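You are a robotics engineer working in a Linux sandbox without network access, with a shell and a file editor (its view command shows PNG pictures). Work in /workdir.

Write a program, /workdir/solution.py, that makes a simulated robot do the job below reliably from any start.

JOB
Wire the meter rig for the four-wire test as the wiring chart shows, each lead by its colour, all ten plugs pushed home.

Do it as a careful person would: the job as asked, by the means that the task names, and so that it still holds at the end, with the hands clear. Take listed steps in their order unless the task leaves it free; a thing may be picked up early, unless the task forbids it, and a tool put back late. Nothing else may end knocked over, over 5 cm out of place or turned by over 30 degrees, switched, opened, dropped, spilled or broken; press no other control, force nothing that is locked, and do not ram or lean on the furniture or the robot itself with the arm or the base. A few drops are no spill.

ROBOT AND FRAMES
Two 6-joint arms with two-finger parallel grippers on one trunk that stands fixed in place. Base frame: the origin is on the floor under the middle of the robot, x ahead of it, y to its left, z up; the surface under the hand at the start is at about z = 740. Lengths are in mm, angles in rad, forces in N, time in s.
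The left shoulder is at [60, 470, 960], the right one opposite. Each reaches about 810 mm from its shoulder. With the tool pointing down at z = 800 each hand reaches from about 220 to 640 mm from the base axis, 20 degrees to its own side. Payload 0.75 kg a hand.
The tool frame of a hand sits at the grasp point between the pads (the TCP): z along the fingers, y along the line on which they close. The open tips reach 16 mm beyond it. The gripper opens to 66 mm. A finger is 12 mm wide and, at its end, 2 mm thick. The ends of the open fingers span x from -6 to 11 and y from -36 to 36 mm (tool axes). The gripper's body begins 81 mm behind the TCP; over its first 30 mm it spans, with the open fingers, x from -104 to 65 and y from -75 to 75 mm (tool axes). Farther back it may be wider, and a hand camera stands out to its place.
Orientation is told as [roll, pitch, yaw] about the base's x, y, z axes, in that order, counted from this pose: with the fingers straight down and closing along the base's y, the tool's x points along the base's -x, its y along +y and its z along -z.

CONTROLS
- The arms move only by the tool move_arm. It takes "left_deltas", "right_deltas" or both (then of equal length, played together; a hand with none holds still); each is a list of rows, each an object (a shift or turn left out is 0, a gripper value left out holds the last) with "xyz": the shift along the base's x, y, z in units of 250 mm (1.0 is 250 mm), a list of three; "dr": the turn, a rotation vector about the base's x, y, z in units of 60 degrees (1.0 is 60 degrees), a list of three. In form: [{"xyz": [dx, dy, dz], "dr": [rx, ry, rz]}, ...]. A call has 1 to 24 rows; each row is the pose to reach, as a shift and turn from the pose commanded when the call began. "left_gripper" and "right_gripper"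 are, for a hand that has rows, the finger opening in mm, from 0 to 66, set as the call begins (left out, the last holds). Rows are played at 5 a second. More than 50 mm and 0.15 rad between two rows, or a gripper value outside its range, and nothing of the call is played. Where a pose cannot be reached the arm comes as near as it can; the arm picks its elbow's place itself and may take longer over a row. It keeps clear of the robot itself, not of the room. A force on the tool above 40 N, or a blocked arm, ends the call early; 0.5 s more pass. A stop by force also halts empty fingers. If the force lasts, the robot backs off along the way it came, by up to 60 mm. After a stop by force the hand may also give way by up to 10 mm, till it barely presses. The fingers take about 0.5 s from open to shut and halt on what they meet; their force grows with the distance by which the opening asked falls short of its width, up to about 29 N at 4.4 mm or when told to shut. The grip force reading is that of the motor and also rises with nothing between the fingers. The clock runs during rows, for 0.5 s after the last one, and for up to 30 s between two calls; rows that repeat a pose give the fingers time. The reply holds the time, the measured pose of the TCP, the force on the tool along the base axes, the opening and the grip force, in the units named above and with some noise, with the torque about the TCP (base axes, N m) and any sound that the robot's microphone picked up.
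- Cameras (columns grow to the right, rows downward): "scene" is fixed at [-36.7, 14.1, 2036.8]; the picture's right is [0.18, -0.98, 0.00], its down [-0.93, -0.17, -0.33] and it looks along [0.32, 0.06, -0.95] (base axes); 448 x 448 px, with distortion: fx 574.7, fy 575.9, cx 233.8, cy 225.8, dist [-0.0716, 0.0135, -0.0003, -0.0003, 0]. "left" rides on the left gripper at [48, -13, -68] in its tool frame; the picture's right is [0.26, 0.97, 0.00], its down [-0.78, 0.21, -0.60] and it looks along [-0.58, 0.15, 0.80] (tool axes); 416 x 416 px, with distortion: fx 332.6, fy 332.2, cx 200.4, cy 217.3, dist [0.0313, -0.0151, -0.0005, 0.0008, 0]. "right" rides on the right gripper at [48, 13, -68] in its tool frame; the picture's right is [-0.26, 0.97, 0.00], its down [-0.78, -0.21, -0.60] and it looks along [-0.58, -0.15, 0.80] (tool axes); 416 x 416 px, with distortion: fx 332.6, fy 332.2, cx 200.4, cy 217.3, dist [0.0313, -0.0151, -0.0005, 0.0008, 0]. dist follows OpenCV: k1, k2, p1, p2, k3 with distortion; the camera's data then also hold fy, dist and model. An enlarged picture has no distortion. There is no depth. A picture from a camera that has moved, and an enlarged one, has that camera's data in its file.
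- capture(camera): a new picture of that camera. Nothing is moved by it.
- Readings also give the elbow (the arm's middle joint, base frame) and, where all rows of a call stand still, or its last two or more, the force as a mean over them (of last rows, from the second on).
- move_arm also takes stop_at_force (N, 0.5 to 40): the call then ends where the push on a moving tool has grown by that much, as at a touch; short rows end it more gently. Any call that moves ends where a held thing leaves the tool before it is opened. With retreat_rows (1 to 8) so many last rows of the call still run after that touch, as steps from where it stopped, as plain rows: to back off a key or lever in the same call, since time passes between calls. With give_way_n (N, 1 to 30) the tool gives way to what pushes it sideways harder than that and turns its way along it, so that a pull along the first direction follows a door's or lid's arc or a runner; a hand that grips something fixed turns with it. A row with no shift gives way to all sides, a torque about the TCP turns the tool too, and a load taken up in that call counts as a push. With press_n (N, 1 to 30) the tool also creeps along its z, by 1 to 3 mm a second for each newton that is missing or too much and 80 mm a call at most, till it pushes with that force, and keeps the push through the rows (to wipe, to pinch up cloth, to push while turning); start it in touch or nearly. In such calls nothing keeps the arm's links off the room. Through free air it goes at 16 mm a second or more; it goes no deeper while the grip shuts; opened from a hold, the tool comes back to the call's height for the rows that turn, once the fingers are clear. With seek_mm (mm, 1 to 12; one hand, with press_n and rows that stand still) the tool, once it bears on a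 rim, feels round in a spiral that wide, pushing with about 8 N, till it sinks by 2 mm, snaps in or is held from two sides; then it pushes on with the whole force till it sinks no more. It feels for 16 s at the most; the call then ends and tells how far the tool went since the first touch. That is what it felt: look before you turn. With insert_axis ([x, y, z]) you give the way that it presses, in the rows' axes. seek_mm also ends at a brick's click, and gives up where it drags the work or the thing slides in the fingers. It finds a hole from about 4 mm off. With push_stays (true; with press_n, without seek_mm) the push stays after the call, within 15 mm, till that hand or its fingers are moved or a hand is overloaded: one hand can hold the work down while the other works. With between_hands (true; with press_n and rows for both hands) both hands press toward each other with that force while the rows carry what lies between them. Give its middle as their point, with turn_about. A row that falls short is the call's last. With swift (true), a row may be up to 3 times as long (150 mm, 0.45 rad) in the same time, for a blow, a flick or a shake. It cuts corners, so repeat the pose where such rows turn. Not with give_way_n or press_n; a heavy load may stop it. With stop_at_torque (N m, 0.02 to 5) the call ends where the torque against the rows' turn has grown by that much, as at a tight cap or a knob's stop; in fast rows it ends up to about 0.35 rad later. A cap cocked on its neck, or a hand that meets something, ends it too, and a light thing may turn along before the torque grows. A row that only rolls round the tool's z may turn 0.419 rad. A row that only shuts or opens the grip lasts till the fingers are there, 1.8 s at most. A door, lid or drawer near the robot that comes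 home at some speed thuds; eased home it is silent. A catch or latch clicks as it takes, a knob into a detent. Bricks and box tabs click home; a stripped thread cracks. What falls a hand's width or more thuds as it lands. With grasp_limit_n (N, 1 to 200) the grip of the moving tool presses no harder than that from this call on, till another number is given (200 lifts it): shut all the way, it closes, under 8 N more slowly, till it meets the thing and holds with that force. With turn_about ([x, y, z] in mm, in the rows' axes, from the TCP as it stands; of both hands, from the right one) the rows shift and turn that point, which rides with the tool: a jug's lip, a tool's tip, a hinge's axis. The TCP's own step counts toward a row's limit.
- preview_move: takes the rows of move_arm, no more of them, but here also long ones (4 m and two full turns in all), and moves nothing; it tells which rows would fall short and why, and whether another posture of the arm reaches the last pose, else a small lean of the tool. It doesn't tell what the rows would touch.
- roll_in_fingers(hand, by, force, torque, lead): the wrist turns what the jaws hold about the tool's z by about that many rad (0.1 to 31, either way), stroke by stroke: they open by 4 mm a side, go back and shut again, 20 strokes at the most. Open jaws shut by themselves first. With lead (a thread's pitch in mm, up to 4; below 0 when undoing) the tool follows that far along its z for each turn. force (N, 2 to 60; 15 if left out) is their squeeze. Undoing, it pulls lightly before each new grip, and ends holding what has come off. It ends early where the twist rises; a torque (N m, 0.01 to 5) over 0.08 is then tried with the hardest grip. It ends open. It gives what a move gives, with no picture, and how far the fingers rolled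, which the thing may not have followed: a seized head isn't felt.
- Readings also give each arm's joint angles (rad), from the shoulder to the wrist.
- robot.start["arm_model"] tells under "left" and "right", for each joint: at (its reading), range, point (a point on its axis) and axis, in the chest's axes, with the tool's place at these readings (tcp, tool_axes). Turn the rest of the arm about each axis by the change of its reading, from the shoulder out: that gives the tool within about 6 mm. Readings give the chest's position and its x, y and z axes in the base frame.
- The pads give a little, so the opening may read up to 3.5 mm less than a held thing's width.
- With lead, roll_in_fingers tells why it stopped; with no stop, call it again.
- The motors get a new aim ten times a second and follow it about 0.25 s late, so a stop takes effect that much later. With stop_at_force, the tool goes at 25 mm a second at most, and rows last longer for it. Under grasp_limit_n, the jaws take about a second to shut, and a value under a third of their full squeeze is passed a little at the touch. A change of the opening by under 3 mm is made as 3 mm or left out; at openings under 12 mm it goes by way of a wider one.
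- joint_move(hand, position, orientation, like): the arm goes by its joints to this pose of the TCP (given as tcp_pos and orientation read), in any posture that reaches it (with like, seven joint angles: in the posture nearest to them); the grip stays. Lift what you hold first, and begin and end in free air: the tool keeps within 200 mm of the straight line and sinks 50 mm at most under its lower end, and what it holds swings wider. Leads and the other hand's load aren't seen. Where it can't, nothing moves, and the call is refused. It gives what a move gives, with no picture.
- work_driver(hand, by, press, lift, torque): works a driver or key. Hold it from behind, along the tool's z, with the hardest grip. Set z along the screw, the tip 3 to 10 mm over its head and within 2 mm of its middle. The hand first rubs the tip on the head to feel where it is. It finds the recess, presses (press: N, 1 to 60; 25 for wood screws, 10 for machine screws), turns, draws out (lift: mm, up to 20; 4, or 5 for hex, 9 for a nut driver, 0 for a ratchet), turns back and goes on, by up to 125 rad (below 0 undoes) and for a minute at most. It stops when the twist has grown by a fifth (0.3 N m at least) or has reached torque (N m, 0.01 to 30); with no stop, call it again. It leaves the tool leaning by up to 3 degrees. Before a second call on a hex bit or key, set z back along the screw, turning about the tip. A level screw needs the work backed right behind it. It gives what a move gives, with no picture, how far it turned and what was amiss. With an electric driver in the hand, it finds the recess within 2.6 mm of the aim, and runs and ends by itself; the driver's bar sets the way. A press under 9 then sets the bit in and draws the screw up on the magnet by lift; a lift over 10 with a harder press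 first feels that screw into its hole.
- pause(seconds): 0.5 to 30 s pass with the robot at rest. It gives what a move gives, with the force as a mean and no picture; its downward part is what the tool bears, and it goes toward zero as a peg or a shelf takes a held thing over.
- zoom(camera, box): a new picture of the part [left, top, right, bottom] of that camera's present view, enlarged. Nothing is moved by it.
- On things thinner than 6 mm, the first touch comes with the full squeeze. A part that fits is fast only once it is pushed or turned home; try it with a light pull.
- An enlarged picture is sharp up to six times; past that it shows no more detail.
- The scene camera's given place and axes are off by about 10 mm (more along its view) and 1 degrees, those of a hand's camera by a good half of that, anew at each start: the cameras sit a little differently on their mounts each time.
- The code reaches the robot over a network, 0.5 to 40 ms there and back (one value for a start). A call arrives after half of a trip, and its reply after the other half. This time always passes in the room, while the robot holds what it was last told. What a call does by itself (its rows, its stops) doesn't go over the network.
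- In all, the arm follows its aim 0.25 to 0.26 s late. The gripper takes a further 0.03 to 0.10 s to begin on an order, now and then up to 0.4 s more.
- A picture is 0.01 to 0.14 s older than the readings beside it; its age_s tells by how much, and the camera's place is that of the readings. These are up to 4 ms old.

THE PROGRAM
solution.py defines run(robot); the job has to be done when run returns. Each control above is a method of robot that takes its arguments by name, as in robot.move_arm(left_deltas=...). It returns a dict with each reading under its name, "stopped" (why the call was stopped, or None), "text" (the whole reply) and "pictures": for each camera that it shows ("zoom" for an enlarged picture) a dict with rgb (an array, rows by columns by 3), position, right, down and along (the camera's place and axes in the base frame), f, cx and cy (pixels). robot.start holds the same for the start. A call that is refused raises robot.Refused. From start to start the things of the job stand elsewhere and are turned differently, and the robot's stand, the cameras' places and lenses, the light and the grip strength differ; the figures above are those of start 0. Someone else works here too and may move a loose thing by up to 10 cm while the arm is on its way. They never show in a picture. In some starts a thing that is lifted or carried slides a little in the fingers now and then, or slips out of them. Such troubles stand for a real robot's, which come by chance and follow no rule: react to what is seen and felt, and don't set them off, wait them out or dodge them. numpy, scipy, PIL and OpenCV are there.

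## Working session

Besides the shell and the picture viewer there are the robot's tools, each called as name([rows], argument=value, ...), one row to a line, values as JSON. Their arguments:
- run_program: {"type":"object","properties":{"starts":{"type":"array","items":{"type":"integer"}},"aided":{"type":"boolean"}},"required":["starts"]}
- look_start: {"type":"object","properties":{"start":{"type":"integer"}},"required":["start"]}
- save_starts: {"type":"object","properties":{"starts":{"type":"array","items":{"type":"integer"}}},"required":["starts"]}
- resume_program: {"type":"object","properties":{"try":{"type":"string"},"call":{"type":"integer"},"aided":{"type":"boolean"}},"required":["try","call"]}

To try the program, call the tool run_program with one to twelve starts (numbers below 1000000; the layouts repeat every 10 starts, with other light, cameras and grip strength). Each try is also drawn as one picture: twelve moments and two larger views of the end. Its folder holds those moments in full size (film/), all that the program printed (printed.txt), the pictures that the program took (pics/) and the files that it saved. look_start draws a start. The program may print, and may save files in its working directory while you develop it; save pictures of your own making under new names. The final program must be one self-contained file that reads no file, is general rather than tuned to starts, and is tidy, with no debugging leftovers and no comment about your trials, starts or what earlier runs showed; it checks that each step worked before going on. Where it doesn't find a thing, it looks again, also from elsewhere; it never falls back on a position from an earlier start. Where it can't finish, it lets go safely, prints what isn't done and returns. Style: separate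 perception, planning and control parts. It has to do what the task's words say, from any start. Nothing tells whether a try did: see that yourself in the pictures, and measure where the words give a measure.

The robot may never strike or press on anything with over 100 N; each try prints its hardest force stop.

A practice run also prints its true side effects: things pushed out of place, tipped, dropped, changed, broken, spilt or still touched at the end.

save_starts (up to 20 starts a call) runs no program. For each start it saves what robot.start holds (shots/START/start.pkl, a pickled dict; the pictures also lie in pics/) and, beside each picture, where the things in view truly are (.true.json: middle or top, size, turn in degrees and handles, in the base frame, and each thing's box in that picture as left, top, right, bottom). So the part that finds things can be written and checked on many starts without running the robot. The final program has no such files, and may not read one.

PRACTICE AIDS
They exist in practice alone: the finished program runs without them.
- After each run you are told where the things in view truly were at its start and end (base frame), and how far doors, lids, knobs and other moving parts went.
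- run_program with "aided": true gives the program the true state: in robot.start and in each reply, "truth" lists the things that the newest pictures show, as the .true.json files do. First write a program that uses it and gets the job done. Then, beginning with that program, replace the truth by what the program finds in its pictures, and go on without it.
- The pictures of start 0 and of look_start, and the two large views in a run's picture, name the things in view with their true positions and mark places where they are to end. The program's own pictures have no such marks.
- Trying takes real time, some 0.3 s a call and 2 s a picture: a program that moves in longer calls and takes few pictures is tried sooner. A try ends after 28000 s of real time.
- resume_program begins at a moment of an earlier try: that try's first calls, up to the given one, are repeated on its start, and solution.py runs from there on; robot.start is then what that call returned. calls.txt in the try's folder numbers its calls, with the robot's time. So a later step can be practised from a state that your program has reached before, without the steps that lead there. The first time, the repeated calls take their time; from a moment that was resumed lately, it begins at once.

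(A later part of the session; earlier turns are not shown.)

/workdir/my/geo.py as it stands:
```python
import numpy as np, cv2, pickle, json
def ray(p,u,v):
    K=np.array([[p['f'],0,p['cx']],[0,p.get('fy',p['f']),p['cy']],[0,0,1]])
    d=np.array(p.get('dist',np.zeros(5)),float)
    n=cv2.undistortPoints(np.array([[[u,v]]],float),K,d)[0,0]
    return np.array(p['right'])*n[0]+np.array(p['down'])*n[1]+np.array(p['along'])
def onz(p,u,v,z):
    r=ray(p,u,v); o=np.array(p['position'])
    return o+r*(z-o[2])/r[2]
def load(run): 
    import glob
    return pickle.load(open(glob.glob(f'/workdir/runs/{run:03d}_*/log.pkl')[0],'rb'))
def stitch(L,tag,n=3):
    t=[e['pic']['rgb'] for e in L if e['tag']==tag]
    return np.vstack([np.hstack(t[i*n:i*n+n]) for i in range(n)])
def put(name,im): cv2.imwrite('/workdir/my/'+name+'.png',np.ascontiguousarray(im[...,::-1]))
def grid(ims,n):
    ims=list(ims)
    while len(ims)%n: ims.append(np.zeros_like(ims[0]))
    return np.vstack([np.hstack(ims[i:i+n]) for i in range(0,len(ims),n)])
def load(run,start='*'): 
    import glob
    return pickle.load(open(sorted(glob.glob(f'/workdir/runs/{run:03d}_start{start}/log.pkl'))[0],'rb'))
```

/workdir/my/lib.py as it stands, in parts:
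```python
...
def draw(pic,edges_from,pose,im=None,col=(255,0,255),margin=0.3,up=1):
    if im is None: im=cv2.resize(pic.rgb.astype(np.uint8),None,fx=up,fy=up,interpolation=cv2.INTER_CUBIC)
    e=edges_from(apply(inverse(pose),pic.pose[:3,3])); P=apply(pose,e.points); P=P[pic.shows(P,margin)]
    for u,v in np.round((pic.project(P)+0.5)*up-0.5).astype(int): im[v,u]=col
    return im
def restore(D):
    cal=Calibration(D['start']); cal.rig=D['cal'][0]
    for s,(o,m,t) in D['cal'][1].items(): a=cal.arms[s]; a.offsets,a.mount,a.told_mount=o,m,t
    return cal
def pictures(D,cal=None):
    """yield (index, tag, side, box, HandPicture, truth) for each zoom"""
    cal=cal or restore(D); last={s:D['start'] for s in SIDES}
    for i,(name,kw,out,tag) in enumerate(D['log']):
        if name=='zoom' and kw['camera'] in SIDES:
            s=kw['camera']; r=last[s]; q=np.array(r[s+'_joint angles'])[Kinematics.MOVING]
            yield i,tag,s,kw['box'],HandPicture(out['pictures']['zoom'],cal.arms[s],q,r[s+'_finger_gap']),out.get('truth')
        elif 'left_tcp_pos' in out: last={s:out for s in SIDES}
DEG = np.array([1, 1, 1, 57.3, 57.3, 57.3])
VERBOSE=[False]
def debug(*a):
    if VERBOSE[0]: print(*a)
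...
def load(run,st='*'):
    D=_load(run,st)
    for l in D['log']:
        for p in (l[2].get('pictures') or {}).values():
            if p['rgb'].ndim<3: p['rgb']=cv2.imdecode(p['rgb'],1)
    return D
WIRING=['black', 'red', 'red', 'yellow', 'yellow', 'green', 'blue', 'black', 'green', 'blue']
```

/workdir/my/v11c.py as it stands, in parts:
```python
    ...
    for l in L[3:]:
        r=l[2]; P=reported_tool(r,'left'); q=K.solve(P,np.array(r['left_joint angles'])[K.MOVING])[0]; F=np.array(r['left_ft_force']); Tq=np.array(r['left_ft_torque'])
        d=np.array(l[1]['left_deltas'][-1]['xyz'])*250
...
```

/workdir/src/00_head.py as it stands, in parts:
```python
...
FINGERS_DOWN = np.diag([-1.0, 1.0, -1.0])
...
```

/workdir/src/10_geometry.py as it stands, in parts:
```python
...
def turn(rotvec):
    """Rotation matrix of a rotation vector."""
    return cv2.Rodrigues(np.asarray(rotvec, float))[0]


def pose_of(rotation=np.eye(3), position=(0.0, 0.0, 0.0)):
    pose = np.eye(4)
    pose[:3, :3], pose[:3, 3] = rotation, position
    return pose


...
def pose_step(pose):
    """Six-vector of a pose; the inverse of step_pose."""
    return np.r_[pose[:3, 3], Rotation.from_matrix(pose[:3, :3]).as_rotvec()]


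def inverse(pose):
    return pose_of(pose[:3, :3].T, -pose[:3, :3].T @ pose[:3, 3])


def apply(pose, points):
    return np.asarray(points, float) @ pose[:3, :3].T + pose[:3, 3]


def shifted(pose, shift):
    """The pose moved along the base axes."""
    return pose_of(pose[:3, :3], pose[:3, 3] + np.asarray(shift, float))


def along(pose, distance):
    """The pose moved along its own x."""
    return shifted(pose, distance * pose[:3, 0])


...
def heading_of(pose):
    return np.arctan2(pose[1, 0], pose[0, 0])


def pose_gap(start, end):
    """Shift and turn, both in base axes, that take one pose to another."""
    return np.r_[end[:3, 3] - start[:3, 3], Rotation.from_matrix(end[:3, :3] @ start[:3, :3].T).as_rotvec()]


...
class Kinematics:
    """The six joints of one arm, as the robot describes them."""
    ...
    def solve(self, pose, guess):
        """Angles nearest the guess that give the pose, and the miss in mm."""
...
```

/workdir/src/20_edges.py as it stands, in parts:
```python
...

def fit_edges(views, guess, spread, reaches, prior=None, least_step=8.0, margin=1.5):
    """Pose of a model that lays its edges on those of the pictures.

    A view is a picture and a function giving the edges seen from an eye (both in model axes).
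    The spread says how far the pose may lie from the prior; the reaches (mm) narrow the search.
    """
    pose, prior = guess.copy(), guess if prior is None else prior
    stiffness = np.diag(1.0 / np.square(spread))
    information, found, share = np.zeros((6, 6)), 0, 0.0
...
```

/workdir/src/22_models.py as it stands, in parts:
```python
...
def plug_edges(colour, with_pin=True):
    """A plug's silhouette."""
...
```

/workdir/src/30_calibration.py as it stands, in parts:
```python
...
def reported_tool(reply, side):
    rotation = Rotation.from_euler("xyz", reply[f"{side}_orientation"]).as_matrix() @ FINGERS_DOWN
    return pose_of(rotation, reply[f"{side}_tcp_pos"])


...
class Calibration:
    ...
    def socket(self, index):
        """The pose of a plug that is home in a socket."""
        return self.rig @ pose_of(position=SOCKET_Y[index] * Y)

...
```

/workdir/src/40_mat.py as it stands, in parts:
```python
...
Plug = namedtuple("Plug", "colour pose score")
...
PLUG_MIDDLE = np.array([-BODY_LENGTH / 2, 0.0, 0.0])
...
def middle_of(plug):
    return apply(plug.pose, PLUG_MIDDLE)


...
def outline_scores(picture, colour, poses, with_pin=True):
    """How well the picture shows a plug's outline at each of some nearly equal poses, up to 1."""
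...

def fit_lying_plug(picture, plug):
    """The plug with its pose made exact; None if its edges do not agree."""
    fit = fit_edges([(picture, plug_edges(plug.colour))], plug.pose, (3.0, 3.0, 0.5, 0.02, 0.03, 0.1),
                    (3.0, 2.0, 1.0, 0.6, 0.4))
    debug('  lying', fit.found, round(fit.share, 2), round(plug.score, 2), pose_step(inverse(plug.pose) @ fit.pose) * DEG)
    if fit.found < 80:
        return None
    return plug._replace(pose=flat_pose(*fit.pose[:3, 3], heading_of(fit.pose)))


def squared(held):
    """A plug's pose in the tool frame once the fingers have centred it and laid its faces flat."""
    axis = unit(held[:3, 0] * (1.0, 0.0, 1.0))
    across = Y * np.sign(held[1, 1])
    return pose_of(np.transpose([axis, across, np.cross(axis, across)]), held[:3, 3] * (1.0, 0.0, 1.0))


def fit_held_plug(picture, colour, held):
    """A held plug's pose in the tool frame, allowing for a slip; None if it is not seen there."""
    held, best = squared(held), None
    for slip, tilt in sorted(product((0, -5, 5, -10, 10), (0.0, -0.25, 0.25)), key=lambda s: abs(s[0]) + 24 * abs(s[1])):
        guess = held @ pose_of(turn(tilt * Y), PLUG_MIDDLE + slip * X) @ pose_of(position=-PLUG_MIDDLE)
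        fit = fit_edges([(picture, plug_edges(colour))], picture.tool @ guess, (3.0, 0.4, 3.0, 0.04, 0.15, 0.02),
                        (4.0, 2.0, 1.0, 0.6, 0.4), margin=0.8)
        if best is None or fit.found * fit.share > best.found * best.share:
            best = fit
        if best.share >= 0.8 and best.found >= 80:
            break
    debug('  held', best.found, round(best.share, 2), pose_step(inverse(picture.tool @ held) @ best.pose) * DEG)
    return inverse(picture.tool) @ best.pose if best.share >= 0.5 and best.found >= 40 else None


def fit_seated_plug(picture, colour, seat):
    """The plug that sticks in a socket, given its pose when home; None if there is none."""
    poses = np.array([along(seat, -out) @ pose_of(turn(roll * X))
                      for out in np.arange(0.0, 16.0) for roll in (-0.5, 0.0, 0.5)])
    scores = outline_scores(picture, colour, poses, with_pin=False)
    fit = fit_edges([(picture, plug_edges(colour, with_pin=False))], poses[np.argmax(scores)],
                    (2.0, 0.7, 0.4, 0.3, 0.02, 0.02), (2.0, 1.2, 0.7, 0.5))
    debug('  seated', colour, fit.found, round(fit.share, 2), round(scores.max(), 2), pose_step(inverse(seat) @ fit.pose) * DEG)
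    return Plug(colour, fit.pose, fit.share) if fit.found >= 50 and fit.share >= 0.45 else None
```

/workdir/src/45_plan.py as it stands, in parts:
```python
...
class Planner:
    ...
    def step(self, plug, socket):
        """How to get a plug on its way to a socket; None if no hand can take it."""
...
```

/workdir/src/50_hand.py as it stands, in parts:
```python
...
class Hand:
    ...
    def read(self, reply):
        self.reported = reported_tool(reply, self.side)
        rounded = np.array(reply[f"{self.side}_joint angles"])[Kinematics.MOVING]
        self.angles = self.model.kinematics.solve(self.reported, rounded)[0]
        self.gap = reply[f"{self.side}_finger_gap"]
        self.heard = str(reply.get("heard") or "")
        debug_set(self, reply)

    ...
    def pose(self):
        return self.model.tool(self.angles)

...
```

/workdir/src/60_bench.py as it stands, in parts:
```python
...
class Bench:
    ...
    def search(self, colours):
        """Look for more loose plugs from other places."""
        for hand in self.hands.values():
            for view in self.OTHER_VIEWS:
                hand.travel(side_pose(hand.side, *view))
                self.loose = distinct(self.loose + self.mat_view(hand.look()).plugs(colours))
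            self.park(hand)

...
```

```bash
cd /workdir && awk -F'[][]' '$2>=280 && $2<=310' runs/015_start0/dbg.txt | cut -c1-150; echo; awk -F'[][]' '$2>=199 && $2<=226' runs/015_start0/dbg.txt | cut -c1-150; cat my/lib.py; ls runs/015_start0
```

```text
[280]   tip [-1.77  0.52 -0.12]
[280]    push -18.3 lead 0.0 N 0.0 [0.53 0.  ] [-10.7  -9.4   2.6] 
[281]    push -16.5 lead 0.2 N 0.1 [-0.38 -0.4 ] [-12.6  -9.5   2.9] 
[282]    push -14.7 lead 0.4 N 0.2 [-0.67  0.1 ] [-11.7  -8.7   2.4] 
[283]    push -13.0 lead 0.7 N 0.3 [ 0.12 -0.  ] [-12.7  -9.1   3. ] 
[284]    push -11.5 lead 1.2 N 0.5 [ 0.1  -0.72] [-12.   -9.6   2.8] 
[285]    push -10.9 lead 2.7 N 1.1 [ 0.18 -0.83] [-14.  -11.1   2.7] 
[286]    push -10.6 lead 4.4 N 1.9 [ 0.08 -0.83] [-12.2  -9.2   1.6] 
[287]    push -10.2 lead 5.9 N 2.6 [-0.31 -0.63] [-16.4 -11.2   3.3] 
[288]    push -10.1 lead 7.9 N 3.4 [-0.41 -0.53] [-16.  -11.6   2.6] 
[289]    push -9.8 lead 9.6 N 4.1 [-0.44 -0.46] [-16.6 -12.2   2.3] 
[290]    push -9.3 lead 11.0 N 4.8 [-0.32 -0.34] [-18.7 -12.1   3.5] 
[291]    push -9.0 lead 12.8 N 5.5 [-0.23 -0.35] [-20.  -13.    3.5] 
[292]    push -8.8 lead 14.5 N 6.3 [-0.13 -0.36] [-21.1 -13.1   3.8] 
[293]    push -8.7 lead 16.4 N 7.1 [-0.14 -0.37] [-21.8 -14.7   4. ] 
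[294]    push -8.3 lead 18.1 N 7.8 [-0.24 -0.27] [-24.6 -15.8   4.4] 
[295]    push -8.3 lead 20.0 N 8.7 [-0.25 -0.27] [-23.9 -15.8   3.4] 
[296]    push -6.8 lead 20.5 N 8.9 [-0.46 -0.47] [-21.2 -13.1   2. ] 
[297]    push -5.9 lead 21.6 N 9.4 [-0.15 -0.67] [-23.5 -14.4   1.8] 
[298]    push -5.8 lead 23.5 N 10.2 [-0.18 -0.59] [-24.8 -17.    2.2] 
[299]    push -5.9 lead 25.6 N 11.1 [-0.18 -0.59] [-26.  -16.4   3. ] 
[300]    push -5.8 lead 27.5 N 11.9 [-0.18 -0.59] [-26.1 -14.9   2.7] 
[301]    push -5.8 lead 29.5 N 12.8 [-0.21 -0.6 ] [-27.9 -16.6   2. ] 
[302]    push -5.7 lead 31.5 N 13.7 [-0.22 -0.61] [-29.6 -17.4   3.7] 
[303]    push -5.7 lead 33.4 N 14.5 [-0.4 -0.4] [-32.2 -19.    3.8] 
[304]    push -5.6 lead 35.4 N 15.3 [-0.41 -0.41] [-32.6 -20.3   3.9] 
[305]    push -5.7 lead 37.4 N 16.2 [-0.43 -0.41] [-33.9 -19.8   2.9] 
[306]    STOP stopped in row 1 (right hand): the force on the tool passed its limit at 40 N (the readings are from after the stop); the commanded pose
[310]   seated black 93 0.4 0.51 [-12.07  -0.08  -0.02  -7.58  -0.36  -1.8 ]

[199]   tip [-2.27 -0.29  0.44]
[199]    push -18.8 lead 0.0 N 0.0 [-0.33  0.2 ] [-9.9  5.5  3.1] 
[200]    push -16.9 lead 0.1 N 0.1 [0.09 0.5 ] [-10.4   5.9   1.6] 
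[201]    push -14.7 lead 0.0 N 0.0 [0.34 0.6 ] [-8.9  5.5  3.4] 
[202]    push -12.9 lead 0.1 N 0.1 [-0.69 -0.09] [-9.2  5.   2.7] 
[203]    push -12.6 lead 1.8 N 1.6 [-0.36 -0.29] [-11.    5.6   1.2] 
[204]    push -11.7 lead 2.9 N 2.5 [-0.14 -0.28] [-12.1   3.9   2.5] 
[205]    push -11.0 lead 4.2 N 3.7 [-0.59 -0.58] [-11.7   5.    2.1] 
[206]    push -10.7 lead 5.9 N 5.1 [-0.43 -0.47] [-13.2   4.3   1.6] 
[207]    push -10.0 lead 7.2 N 6.3 [-0.19 -0.26] [-14.9   5.3   1.9] 
[208]    push -9.3 lead 8.5 N 7.4 [0.07 0.05] [-15.9   5.4   2. ] 
[209]    push -8.0 lead 9.3 N 8.0 [0.02 0.06] [-14.6   4.2   0. ] 
[210]    push -6.1 lead 9.4 N 8.1 [ 0.27 -0.05] [-15.    5.2  -0.4] 
[211]    push -5.2 lead 10.4 N 9.1 [ 0.02 -0.03] [-18.4   6.1   1.8] 
[212]    push -4.9 lead 12.1 N 10.5 [ 0.04 -0.02] [-20.8   6.9   3.2] 
[213]    push -4.7 lead 13.9 N 12.1 [-0.01  0.2 ] [-23.5   8.3   4.1] 
[214]    push -4.6 lead 15.8 N 13.7 [0.01 0.21] [-25.6   7.    5.5] 
[215]    push -4.5 lead 17.8 N 15.4 [0.07 0.32] [-26.2   8.1   4.8] 
[216]    push -4.4 lead 19.7 N 17.1 [0.02 0.24] [-29.7   8.7   4.6] 
[217]    push -3.8 lead 21.0 N 18.2 [ 0.01 -0.05] [-29.6   9.8   4.9] 
[218]    push -3.5 lead 22.8 N 19.8 [-0.03 -0.04] [-30.8  10.    5.5] 
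[219]    push -2.4 lead 23.7 N 20.5 [-0.06 -0.31] [-32.    9.7   4.9] 
[220]    push -2.4 lead 25.7 N 22.3 [-0.01 -0.3 ] [-33.3  10.3   5.1] 
[221]    push 1.6 lead 23.6 N 20.5 [ 0.09 -0.41] [-27.5   6.3   1.8] snap
[221]   pushed 1.6 N 20.5 [-27.5   6.3   1.8] 28.3 snap bend 1.72
[226]   seated black 196 0.84 0.52 [ 0.78 -0.71 -0.99 -2.08 -2.51 -0.11]
import sys,glob,pickle,json,time; sys.path.insert(0,'/workdir/my')
from geo import load,put,grid
for f in sorted(glob.glob('/workdir/src/*.py')): exec(compile(open(f).read(),f,'exec'))
np.set_printoptions(precision=2,suppress=True,linewidth=200)
def start(i): return pickle.load(open(f'/workdir/shots/{i}/start.pkl','rb'))
MN={'left':pose_of(turn([-0.5443,-0.419,1.263]),[47.5,-12.45,-67.55]),'right':pose_of(turn([-0.448,-0.582,1.758]),[47.5,12.45,-67.55])}
def draw(pic,edges_from,pose,im=None,col=(255,0,255),margin=0.3,up=1):
    if im is None: im=cv2.resize(pic.rgb.astype(np.uint8),None,fx=up,fy=up,interpolation=cv2.INTER_CUBIC)
    e=edges_from(apply(inverse(pose),pic.pose[:3,3])); P=apply(pose,e.points); P=P[pic.shows(P,margin)]
    for u,v in np.round((pic.project(P)+0.5)*up-0.5).astype(int): im[v,u]=col
    return im
def restore(D):
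    cal=Calibration(D['start']); cal.rig=D['cal'][0]
    for s,(o,m,t) in D['cal'][1].items(): a=cal.arms[s]; a.offsets,a.mount,a.told_mount=o,m,t
    return cal
def pictures(D,cal=None):
    """yield (index, tag, side, box, HandPicture, truth) for each zoom"""
    cal=cal or restore(D); last={s:D['start'] for s in SIDES}
    for i,(name,kw,out,tag) in enumerate(D['log']):
        if name=='zoom' and kw['camera'] in SIDES:
            s=kw['camera']; r=last[s]; q=np.array(r[s+'_joint angles'])[Kinematics.MOVING]
            yield i,tag,s,kw['box'],HandPicture(out['pictures']['zoom'],cal.arms[s],q,r[s+'_finger_gap']),out.get('truth')
        elif 'left_tcp_pos' in out: last={s:out for s in SIDES}
DEG = np.array([1, 1, 1, 57.3, 57.3, 57.3])
VERBOSE=[False]
def debug(*a):
    if VERBOSE[0]: print(*a)
def debug_tag(t): pass
def debug_set(*a): pass
_load=load
def load(run,st='*'):
    D=_load(run,st)
    for l in D['log']:
        for p in (l[2].get('pictures') or {}).values():
            if p['rgb'].ndim<3: p['rgb']=cv2.imdecode(p['rgb'],1)
    return D
WIRING=['black', 'red', 'red', 'yellow', 'yellow', 'green', 'blue', 'black', 'green', 'blue']
calls.txt
dbg.txt
film
film.png
log.pkl
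pics
printed.txt
solution.py
```

```bash
cd /workdir && python3 - <<'P'
import re
cur=[]
for l in open('runs/015_start0/dbg.txt'):
    m=re.search(r'push (-?[\d.]+) lead ([\d.]+) N ([\d.]+) \[(.*?)\] \[(.*?)\]',l)
    if 'STEP' in l: step=l.strip()
    if m: cur.append((float(m[1]),float(m[3]),[float(v) for v in m[5].split()]))
    if 'seated' in l:
        print(step[:60]); 
        print('  d',' '.join(f'{c[0]:.1f}' for c in cur[3:]))
        print('  N',' '.join(f'{c[1]:.0f}' for c in cur[3:]))
        print('  fx',' '.join(f'{cur[0][2][0]-c[2][0]:.0f}' for c in cur[3:]), '| f0',cur[0][2],'fend',cur[-2][2])
        cur=[]
P
```

```text
[124] STEP blue [425.  31.] (6, 'right', 'right') call 124
  d -13.7 -12.5 -12.5 -11.8 -11.7 -11.3 -10.8 -10.4 -10.3 -10.1 -9.9 -9.8 -7.3 -6.2 -6.1 -5.8 -4.6 -4.3 -3.8 -3.6 -3.6 -3.5 -3.4 -3.3 -3.2 -1.7 0.8
  N 0 0 1 2 2 3 3 4 5 6 6 7 7 7 8 8 9 9 10 11 12 12 13 14 14 15 14
  fx 1 2 3 3 3 4 5 6 6 8 7 8 5 10 11 12 14 15 16 16 16 16 17 18 20 15 17 | f0 [-11.3, -10.2, 3.6] fend [-26.3, -13.9, 3.0]
[183] STEP black [420. 204.] (0, 'left', 'left') call 183
  d -12.9 -12.6 -11.7 -11.0 -10.7 -10.0 -9.3 -8.0 -6.1 -5.2 -4.9 -4.7 -4.6 -4.5 -4.4 -3.8 -3.5 -2.4 -2.4 1.6
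  N 0 2 2 4 5 6 7 8 8 9 10 12 14 15 17 18 20 20 22 20
  fx -1 1 2 2 3 5 6 5 5 8 11 14 16 16 20 20 21 22 23 18 | f0 [-9.9, 5.5, 3.1] fend [-33.3, 10.3, 5.1]
[262] STEP black [365.  20.] (7, 'right', 'right') call 262
  d -13.0 -11.5 -10.9 -10.6 -10.2 -10.1 -9.8 -9.3 -9.0 -8.8 -8.7 -8.3 -8.3 -6.8 -5.9 -5.8 -5.9 -5.8 -5.8 -5.7 -5.7 -5.6 -5.7
  N 0 0 1 2 3 3 4 5 6 6 7 8 9 9 9 10 11 12 13 14 14 15 16
  fx 2 1 3 2 6 5 6 8 9 10 11 14 13 10 13 14 15 15 17 19 22 22 23 | f0 [-10.7, -9.4, 2.6] fend [-32.6, -20.3, 3.9]
[319] STEP red [397. -43.] (2, 'left', 'left') call 319
  d -12.8 -11.8 -11.7 -11.4 -11.0 -9.6 -6.7 -5.5 -4.8 -4.6 -4.2 -3.8 -3.7 -3.6 -3.3 -3.0 -2.6 1.4
  N 0 1 2 3 4 5 4 5 6 7 8 9 10 11 12 13 14 13
  fx -0 0 2 4 3 5 1 5 6 8 10 10 11 13 14 14 16 11 | f0 [-10.8, 8.1, 1.9] fend [-27.3, 13.7, 5.9]
[369] STEP red [372. -92.] (1, 'left', 'left') call 369
  d -13.4 -13.4 -13.4 -11.6 -10.4 -8.9 -6.0 -5.0 -4.4 -3.9 -3.5 -2.9 -2.6 -2.5 0.5
  N 1 2 4 4 5 6 5 6 7 8 10 11 13 15 14
  fx 2 5 5 1 4 6 3 8 8 11 13 13 14 14 9 | f0 [-8.1, 5.3, 4.1] fend [-22.0, 8.0, 7.3]
[443] STEP yellow [378.  25.] (4, 'left', 'left') call 443
  d -13.5 -12.5 -11.7 -11.7 -10.8 -10.5 -10.0 -9.2 -6.9 -5.6 -4.9 -4.6 -4.2 -4.1 -4.2 -3.9 -3.4 -3.3 -3.2 -2.9 -2.7 0.4
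  N 0 1 1 2 3 4 4 5 5 5 6 6 7 8 9 10 10 11 12 13 14 13
  fx -0 0 2 2 4 4 5 7 1 7 9 9 11 8 12 12 14 14 15 17 18 9 | f0 [-10.8, 8.9, 3.4] fend [-28.8, 16.8, 5.0]
[551] STEP blue [366. -37.] (9, 'right', 'right') call 551
  d -12.5 -11.9 -11.0 -10.9 -10.7 -10.1 -9.8 -7.4 -6.1 -5.1 -4.8 -4.3 -4.0 -4.0 -3.3 -3.2 0.5
  N 0 1 2 3 4 5 6 6 6 7 8 9 10 11 12 13 12
  fx 2 4 4 4 4 7 9 4 7 11 11 14 16 14 16 17 12 | f0 [-11.5, -9.0, 2.1] fend [-28.9, -14.8, 6.3]
[600] STEP green [425. 290.] (5, 'left', 'left') call 600
  d -13.9 -11.8 -11.5 -11.3 -11.2 -10.3 -9.8 -9.6 -9.5 -6.9 -5.5 -5.3 -5.0 -4.9 -4.6 -4.1 -4.0 -3.5 -3.3 -3.3 -2.9 -2.8 -2.4 -2.3 0.4
  N 0 0 1 1 2 2 3 4 4 4 4 5 6 7 7 8 8 9 10 10 11 12 12 13 13
  fx -1 1 2 5 7 4 6 5 6 1 7 8 9 10 10 12 12 12 15 14 15 16 18 17 11 | f0 [-11.2, 10.0, 3.4] fend [-28.5, 18.2, 6.1]
[686] STEP green [347.  71.] (8, 'right', 'right') call 686
  d -14.2 -12.6 -11.6 -11.1 -10.9 -10.5 -10.0 -9.6 -8.1 -6.1 -5.8 -5.3 -4.8 -4.4 -3.8 -3.6 -3.4 -3.1 -0.2
  N 1 1 1 2 3 4 5 6 6 6 7 8 9 10 10 11 12 13 13
  fx 0 1 1 3 4 3 6 8 4 6 9 10 11 13 14 15 16 17 11 | f0 [-11.0, -10.6, 1.5] fend [-28.1, -16.2, 6.0]
[763] STEP yellow [350.  -3.] (3, 'left', 'left') call 763
  d -13.1 -11.9 -11.8 -11.7 -11.6 -10.0 -9.5 -7.3 -5.9 -4.6 -4.4 -4.3 -4.1 -3.6 -3.3 -3.0 -2.7 -2.4 0.6
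  N 0 1 2 3 4 4 5 5 5 5 6 8 8 9 10 11 12 13 13
  fx 1 2 4 5 4 6 6 1 6 6 10 11 12 13 14 16 17 18 11 | f0 [-10.0, 9.9, 2.8] fend [-27.7, 16.4, 6.9]
```

```bash
cd /workdir && cat > my/t_push.py <<'P'
exec(open('my/lib.py').read())
D=pickle.load(open('runs/015_start0/log.pkl','rb')); cal=restore(D)
def tool(i,s):
    out=D['log'][i-1][2]; a=cal.arms[s]
    q=a.kinematics.solve(reported_tool(out,s),np.array(out[s+'_joint angles'])[Kinematics.MOVING])[0]
    return a.tool(q),q
for s,a,b in (('right',280,305),('left',199,221),('left',335,355),('right',567,586)):
    T0,q0=tool(a,s); print(s,a,'rpy of tool', np.degrees(pose_gap(pose_of(FINGERS_DOWN),T0)[3:]))
    for i in list(range(a+4,b,4))+[b]:
        T,q=tool(i,s); print('  ',i,pose_gap(T0,T)*DEG, D['log'][i-1][2][s+'_ft_torque'])
P
python3 my/t_push.py
```

```text
right 280 rpy of tool [ 22.78 -12.78  -1.79]
   284 [ 6.88 -0.35 -0.67 -0.07  0.24  0.11] [0.14, -0.28, -0.07]
   288 [ 8.36 -0.81 -0.45 -0.28  0.73  0.53] [0.12, -0.26, -0.07]
   292 [ 9.92 -0.45 -0.21 -0.56  1.52  1.  ] [0.06, -0.19, -0.1]
   296 [12.11 -0.72 -0.29 -0.8   1.83  1.65] [-0.07, 0.04, -0.05]
   300 [13.27 -0.37 -0.37 -1.05  2.55  1.96] [0.02, -0.22, -0.11]
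   304 [13.74 -0.53 -0.13 -1.41  3.38  2.72] [-0.05, -0.11, -0.17]
   305 [13.73 -0.52 -0.13 -1.51  3.51  2.77] [-0.06, -0.1, -0.17]
left 199 rpy of tool [ -2.09 -14.3    1.72]
   203 [ 6.23  0.03 -0.44  0.07  0.19 -0.11] [-0.13, -0.28, -0.12]
   207 [ 9.    0.24 -0.34  0.19  0.9  -0.61] [-0.11, -0.2, -0.08]
   211 [13.89  0.49 -0.05  0.26  1.44 -0.79] [-0.05, -0.24, -0.09]
   215 [14.78  0.52  0.38  0.47  2.37 -1.05] [0.01, -0.27, -0.04]
   219 [17.09  0.37 -0.18  0.73  3.23 -1.42] [-0.01, -0.17, 0.01]
   221 [21.15  0.62 -0.26  0.65  3.25 -1.85] [0.08, 0.1, -0.07]
left 335 rpy of tool [  2.76 -14.05  -0.2 ]
   339 [ 6.31 -0.36  0.72 -0.03  0.14 -0.02] [-0.18, -0.28, -0.1]
   343 [ 8.61 -0.05  0.87  0.02  0.56 -0.14] [-0.13, -0.3, -0.07]
   347 [13.73 -0.12  0.11  0.01  0.88 -0.28] [-0.11, -0.31, -0.03]
   351 [14.92  0.25  0.09  0.24  1.57 -0.77] [-0.05, -0.21, 0.0]
   355 [20.01  0.35 -0.04  0.45  2.11 -1.43] [0.31, 0.27, 0.06]
right 567 rpy of tool [  0.11 -10.15   0.55]
   571 [ 6.28  0.85  0.62 -0.04  0.18 -0.05] [0.15, -0.3, 0.01]
   575 [ 8.17  0.59  0.73 -0.22  0.7   0.55] [0.13, -0.24, 0.0]
   579 [13.26  0.33  0.84 -0.37  0.99  0.82] [0.04, -0.31, 0.03]
   583 [14.54  0.67  0.76 -0.43  1.74  1.  ] [0.06, -0.23, -0.07]
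   586 [19.04  0.41  0.67 -0.53  1.91  1.62] [-0.2, 0.15, -0.04]
```

```bash
cd /workdir && cat > my/t_seat.py <<'P'
exec(open('my/lib.py').read())
D=load('015',0); cal=restore(D)
ims=[]
want={225:(0,'black',0),309:(7,'black',7),359:(2,'red',0),173:(6,'blue',0)}
held=[273,275,192,194]
for i,tag,s,box,p,tr in pictures(D,cal):
    if i in want:
        k,c,out=want[i]
        im=draw(p,plug_edges(c,False),along(cal.socket(k),-out)); ims.append(im[::-1,::-1])
    if i in held: ims.append(p.rgb.astype(np.uint8)[::-1,::-1])
ims=[np.clip(255*(im/255.)**0.7,0,255).astype(np.uint8) for im in ims]
put('seat',grid(ims,4))
P
python3 my/t_seat.py; sed -n 1,30p my/geo.py | grep -n "def " 
```

```text
2:def ray(p,u,v):
7:def onz(p,u,v,z):
10:def load(run): 
13:def stitch(L,tag,n=3):
16:def put(name,im): cv2.imwrite('/workdir/my/'+name+'.png',np.ascontiguousarray(im[...,::-1]))
17:def grid(ims,n):
21:def load(run,start='*'): Traceback (most recent call last):
  File "/workdir/my/t_seat.py", line 2, in <module>
    D=load('015',0); cal=restore(D)
  File "<string>", line 32, in load
  File "/workdir/my/geo.py", line 23, in load
    return pickle.load(open(sorted(glob.glob(f'/workdir/runs/{run:03d}_start{start}/log.pkl'))[0],'rb'))
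                                                             ^^^^^^^^^
ValueError: Unknown format code 'd' for object of type 'str'
```

View /workdir/my/seat.png

```text
The path /workdir/my/seat.png does not exist. Please provide a valid path.
```

```bash
cd /workdir && sed -i "s/load('015',0)/load(15,0)/" my/t_seat.py && python3 my/t_seat.py
```

```text
(no output)
```

View /workdir/my/seat.png

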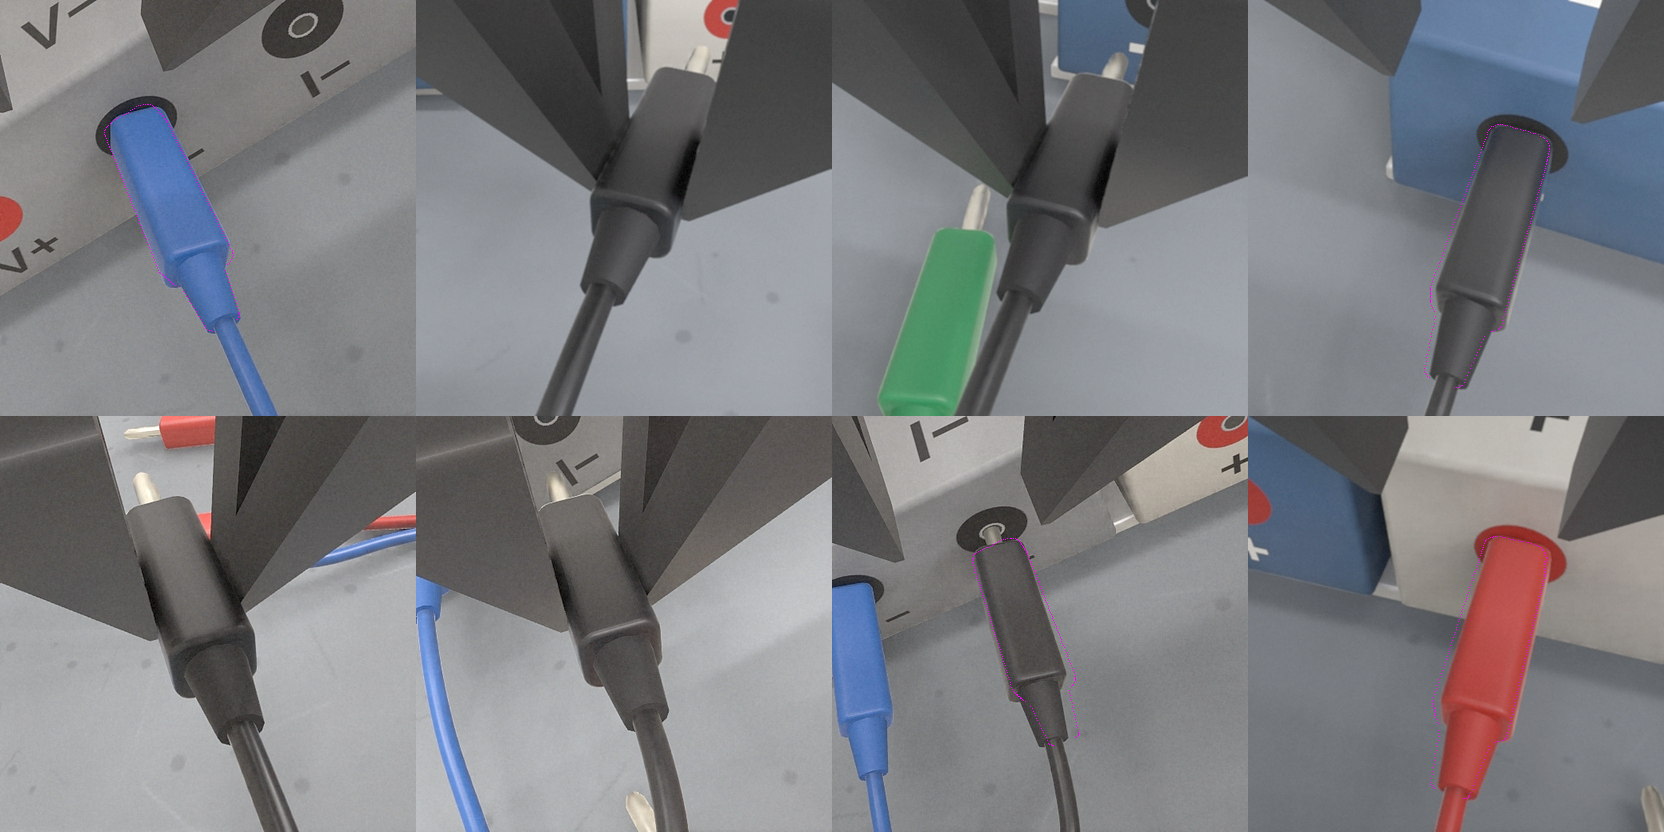

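```bash
cd /workdir && cat > my/t_seat.py <<'P'
exec(open('my/lib.py').read())
D=load(15,0); cal=restore(D)
ims=[]
for i,tag,s,box,p,tr in pictures(D,cal):
    if i in (524,532,552,764,661,687):
        ims.append(p.rgb.astype(np.uint8)[::-1,::-1]); print(i,s,[ {k:v for k,v in t.items() if k!='box'} for t in (tr or []) if 'plug' in str(t.get('name'))][:3])
put('seat',grid(ims,3))
P
python3 my/t_seat.py | cut -c1-600
```

```text
524 right [{'name': 'black plug', 'centre': [502.0, 265.0, 774.0], 'size': [12.0, 12.0, 57.0], 'yaw': -89.0, 'tilt': 90, 'foot_top_z': [767.0, 780.0]}, {'name': 'black plug', 'centre': [495.0, -57.0, 774.0], 'size': [12.0, 12.0, 57.0], 'yaw': -93.0, 'tilt': 91, 'foot_top_z': [766.0, 782.0]}, {'name': 'red plug', 'centre': [502.0, 163.0, 774.0], 'size': [12.0, 12.0, 57.0], 'yaw': -90.0, 'tilt': 91, 'foot_top_z': [767.0, 780.0]}]
532 right [{'name': 'black plug', 'centre': [502.0, 265.0, 774.0], 'size': [12.0, 12.0, 57.0], 'yaw': -89.0, 'tilt': 90, 'foot_top_z': [767.0, 780.0]}, {'name': 'black plug', 'centre': [495.0, -58.0, 774.0], 'size': [12.0, 12.0, 57.0], 'yaw': -92.0, 'tilt': 91, 'foot_top_z': [765.0, 782.0]}, {'name': 'red plug', 'centre': [502.0, 163.0, 774.0], 'size': [12.0, 12.0, 57.0], 'yaw': -90.0, 'tilt': 91, 'foot_top_z': [767.0, 780.0]}]
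552 right [{'name': 'black plug', 'centre': [502.0, 265.0, 774.0], 'size': [12.0, 12.0, 57.0], 'yaw': -89.0, 'tilt': 90, 'foot_top_z': [767.0, 780.0]}, {'name': 'black plug', 'centre': [495.0, -58.0, 774.0], 'size': [12.0, 12.0, 57.0], 'yaw': -92.0, 'tilt': 91, 'foot_top_z': [765.0, 782.0]}, {'name': 'red plug', 'centre': [502.0, 163.0, 774.0], 'size': [12.0, 12.0, 57.0], 'yaw': -90.0, 'tilt': 91, 'foot_top_z': [767.0, 780.0]}]
661 left [{'name': 'black plug', 'centre': [502.0, 265.0, 774.0], 'size': [12.0, 12.0, 57.0], 'yaw': -89.0, 'tilt': 90, 'foot_top_z': [767.0, 780.0]}, {'name': 'black plug', 'centre': [495.0, -58.0, 774.0], 'size': [12.0, 12.0, 57.0], 'yaw': -92.0, 'tilt': 91, 'foot_top_z': [765.0, 782.0]}, {'name': 'red plug', 'centre': [502.0, 163.0, 774.0], 'size': [12.0, 12.0, 57.0], 'yaw': -90.0, 'tilt': 91, 'foot_top_z': [767.0, 780.0]}]
687 right [{'name': 'black plug', 'centre': [502.0, 265.0, 774.0], 'size': [12.0, 12.0, 57.0], 'yaw': -89.0, 'tilt': 90, 'foot_top_z': [767.0, 780.0]}, {'name': 'black plug', 'centre': [495.0, -58.0, 774.0], 'size': [12.0, 12.0, 57.0], 'yaw': -92.0, 'tilt': 91, 'foot_top_z': [765.0, 782.0]}, {'name': 'red plug', 'centre': [502.0, 163.0, 774.0], 'size': [12.0, 12.0, 57.0], 'yaw': -90.0, 'tilt': 91, 'foot_top_z': [767.0, 780.0]}]
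764 left [{'name': 'black plug', 'centre': [502.0, 265.0, 774.0], 'size': [12.0, 12.0, 57.0], 'yaw': -89.0, 'tilt': 90, 'foot_top_z': [767.0, 780.0]}, {'name': 'black plug', 'centre': [495.0, -58.0, 774.0], 'size': [12.0, 12.0, 57.0], 'yaw': -92.0, 'tilt': 91, 'foot_top_z': [765.0, 782.0]}, {'name': 'red plug', 'centre': [502.0, 163.0, 774.0], 'size': [12.0, 12.0, 57.0], 'yaw': -90.0, 'tilt': 91, 'foot_top_z': [767.0, 780.0]}]
```

View /workdir/my/seat.png

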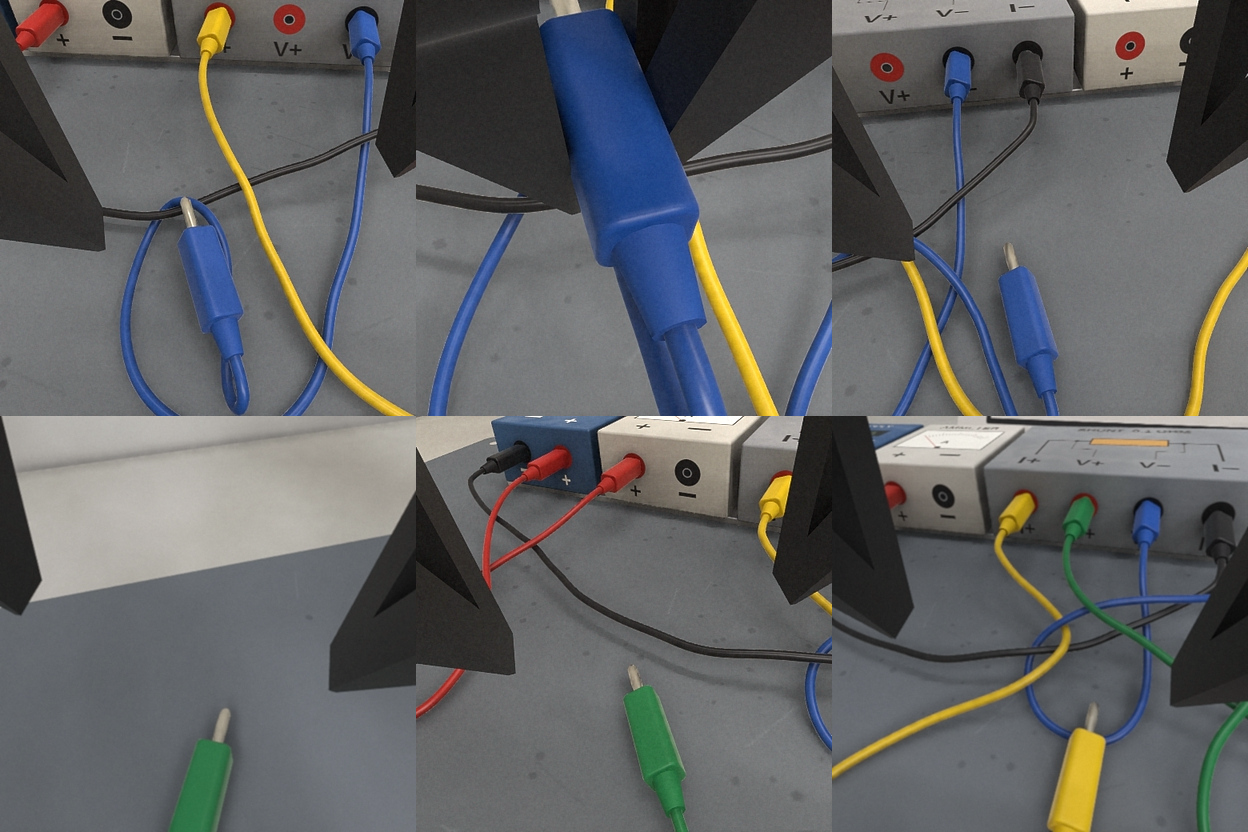

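```bash
cd /workdir && python3 - <<'P'
import re
def sub(path, old, new, count=1):
    s=open(path).read(); assert old in s, (path, old[:50]); open(path,'w').write(s.replace(old,new,count))
def between(path, a, b, new):
    s=open(path).read(); i=s.index(a); j=s.index(b,i) if b else len(s); open(path,'w').write(s[:i]+new+s[j:])

# ---- perception
between('src/40_mat.py','def fit_lying_plug','def squared','''def about_middle(rotvec, shift=(0.0, 0.0, 0.0)):
    """A turn about a plug's middle and a shift, in its own frame."""
    return pose_of(turn(rotvec), PLUG_MIDDLE + shift) @ pose_of(position=-PLUG_MIDDLE)


def unrolled(pose):
    return pose_of(turn(heading_of(pose) * Z) @ turn(-np.arcsin(pose[2, 0]) * Y), pose[:3, 3])


def fit_lying_plug(pictures, plug):
    """A plug's exact pose from two pictures, also where cords prop it up; None if they do not agree.

    The plug is given as the last picture shows it if it lies flat.
    """
    sight = pictures[-1].pose[:3, 3] - middle_of(plug)
    guesses = np.array([shifted(plug.pose @ about_middle(pitch * Y, slip * X), up * sight / sight[2])
                        for up in np.arange(0.0, 34.0, 2.0) for pitch in (-0.4, -0.2, 0.0, 0.2, 0.4) for slip in (-3, 0, 3)])
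    scores = sum(outline_scores(picture, plug.colour, guesses) for picture in pictures)
    views, best = [(picture, plug_edges(plug.colour)) for picture in pictures], None
    for guess in (plug.pose, *guesses[np.argsort(-scores)[:4]]):
        fit = fit_edges(views, guess, (3.0, 3.0, 2.0, 0.2, 0.1, 0.1), (4.0, 2.5, 1.5, 1.0, 0.6, 0.4))
        if best is None or fit.found > best.found:
            best = fit
        if best.share >= 0.85:
            break
    debug('  lying', best.found, round(best.share, 2), round(plug.score, 2), pose_step(inverse(plug.pose) @ best.pose) * DEG)
    if best.found < 160 or best.share < 0.5:
        return None
    sunk = max(0.0, middle_of(plug)[2] - apply(best.pose, PLUG_MIDDLE)[2])
    return plug._replace(pose=shifted(unrolled(best.pose), sunk * sight / sight[2]))


''')
sub('src/40_mat.py','guess = held @ pose_of(turn(tilt * Y), PLUG_MIDDLE + slip * X) @ pose_of(position=-PLUG_MIDDLE)','guess = held @ about_middle(tilt * Y, slip * X)')
between('src/40_mat.py','def fit_seated_plug',None,'''def fit_seated_plug(picture, colour, seat):
    """The plug that sticks in a socket, given its pose when home; None if there is none."""
    poses = np.array([along(seat @ pose_of(turn((0.0, sag, swing))), -out) @ pose_of(turn(roll * X))
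                      for out in np.arange(0.0, 14.0) for roll in (-0.5, 0.0, 0.5)
                      for sag in (-0.05, 0.0, 0.05) for swing in (-0.08, -0.04, 0.0, 0.04, 0.08)])
    scores = outline_scores(picture, colour, poses, with_pin=False)
    fit = fit_edges([(picture, plug_edges(colour, with_pin=False))], poses[np.argmax(scores)],
                    (2.0, 0.7, 0.7, 0.3, 0.03, 0.03), (2.0, 1.2, 0.7, 0.5), prior=None)
    debug('  seated', colour, fit.found, round(fit.share, 2), round(scores.max(), 2), pose_step(inverse(seat) @ fit.pose) * DEG)
    return Plug(colour, fit.pose, fit.share) if fit.found >= 50 and fit.share >= 0.5 else None
'''.replace(', prior=None',''))
P
cat > my/t_seat.py <<'P'
exec(open('my/lib.py').read())
D=load(15,0); cal=restore(D); VERBOSE[0]=True
want={173:6,225:0,309:7,359:2,407:1,487:4,590:9,649:5,727:8,804:3}
for i,tag,s,box,p,tr in pictures(D,cal):
    if i in want:
        k=want[i]; t=time.time(); fit_seated_plug(p,WIRING[k],cal.socket(k))
print(time.time()-t)
P
python3 my/t_seat.py
```

```text
  seated blue 172 0.75 0.93 [-0.23 -0.38  0.02 -2.98 -0.45 -0.69]
  seated black 198 0.85 0.62 [ 0.96 -0.62 -1.52 -1.99 -1.98  0.04]
  seated black 190 0.82 0.79 [-6.2   0.34 -0.72 19.04 -3.06 -2.59]
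  seated red 206 0.89 0.8 [ 0.47 -0.61 -0.84  2.52 -0.26  0.45]
  seated red 187 0.83 0.73 [ 0.17 -0.18 -0.76 -1.69 -0.17  0.85]
  seated yellow 226 0.98 0.94 [ -0.09  -0.28  -0.36 -20.67   1.23   0.44]
  seated blue 232 1.0 0.89 [ 0.44  0.07 -0.96 -0.8  -1.01 -0.44]
  seated green 230 0.99 0.97 [  0.08  -0.33  -0.1  -28.52   0.83  -0.22]
  seated green 223 0.97 0.86 [ 0.34 -0.09 -0.59 -3.31  0.3  -0.5 ]
  seated yellow 229 1.0 0.9 [ 0.5  -0.56  0.08 -0.77 -0.8   0.39]
0.03290414810180664
```

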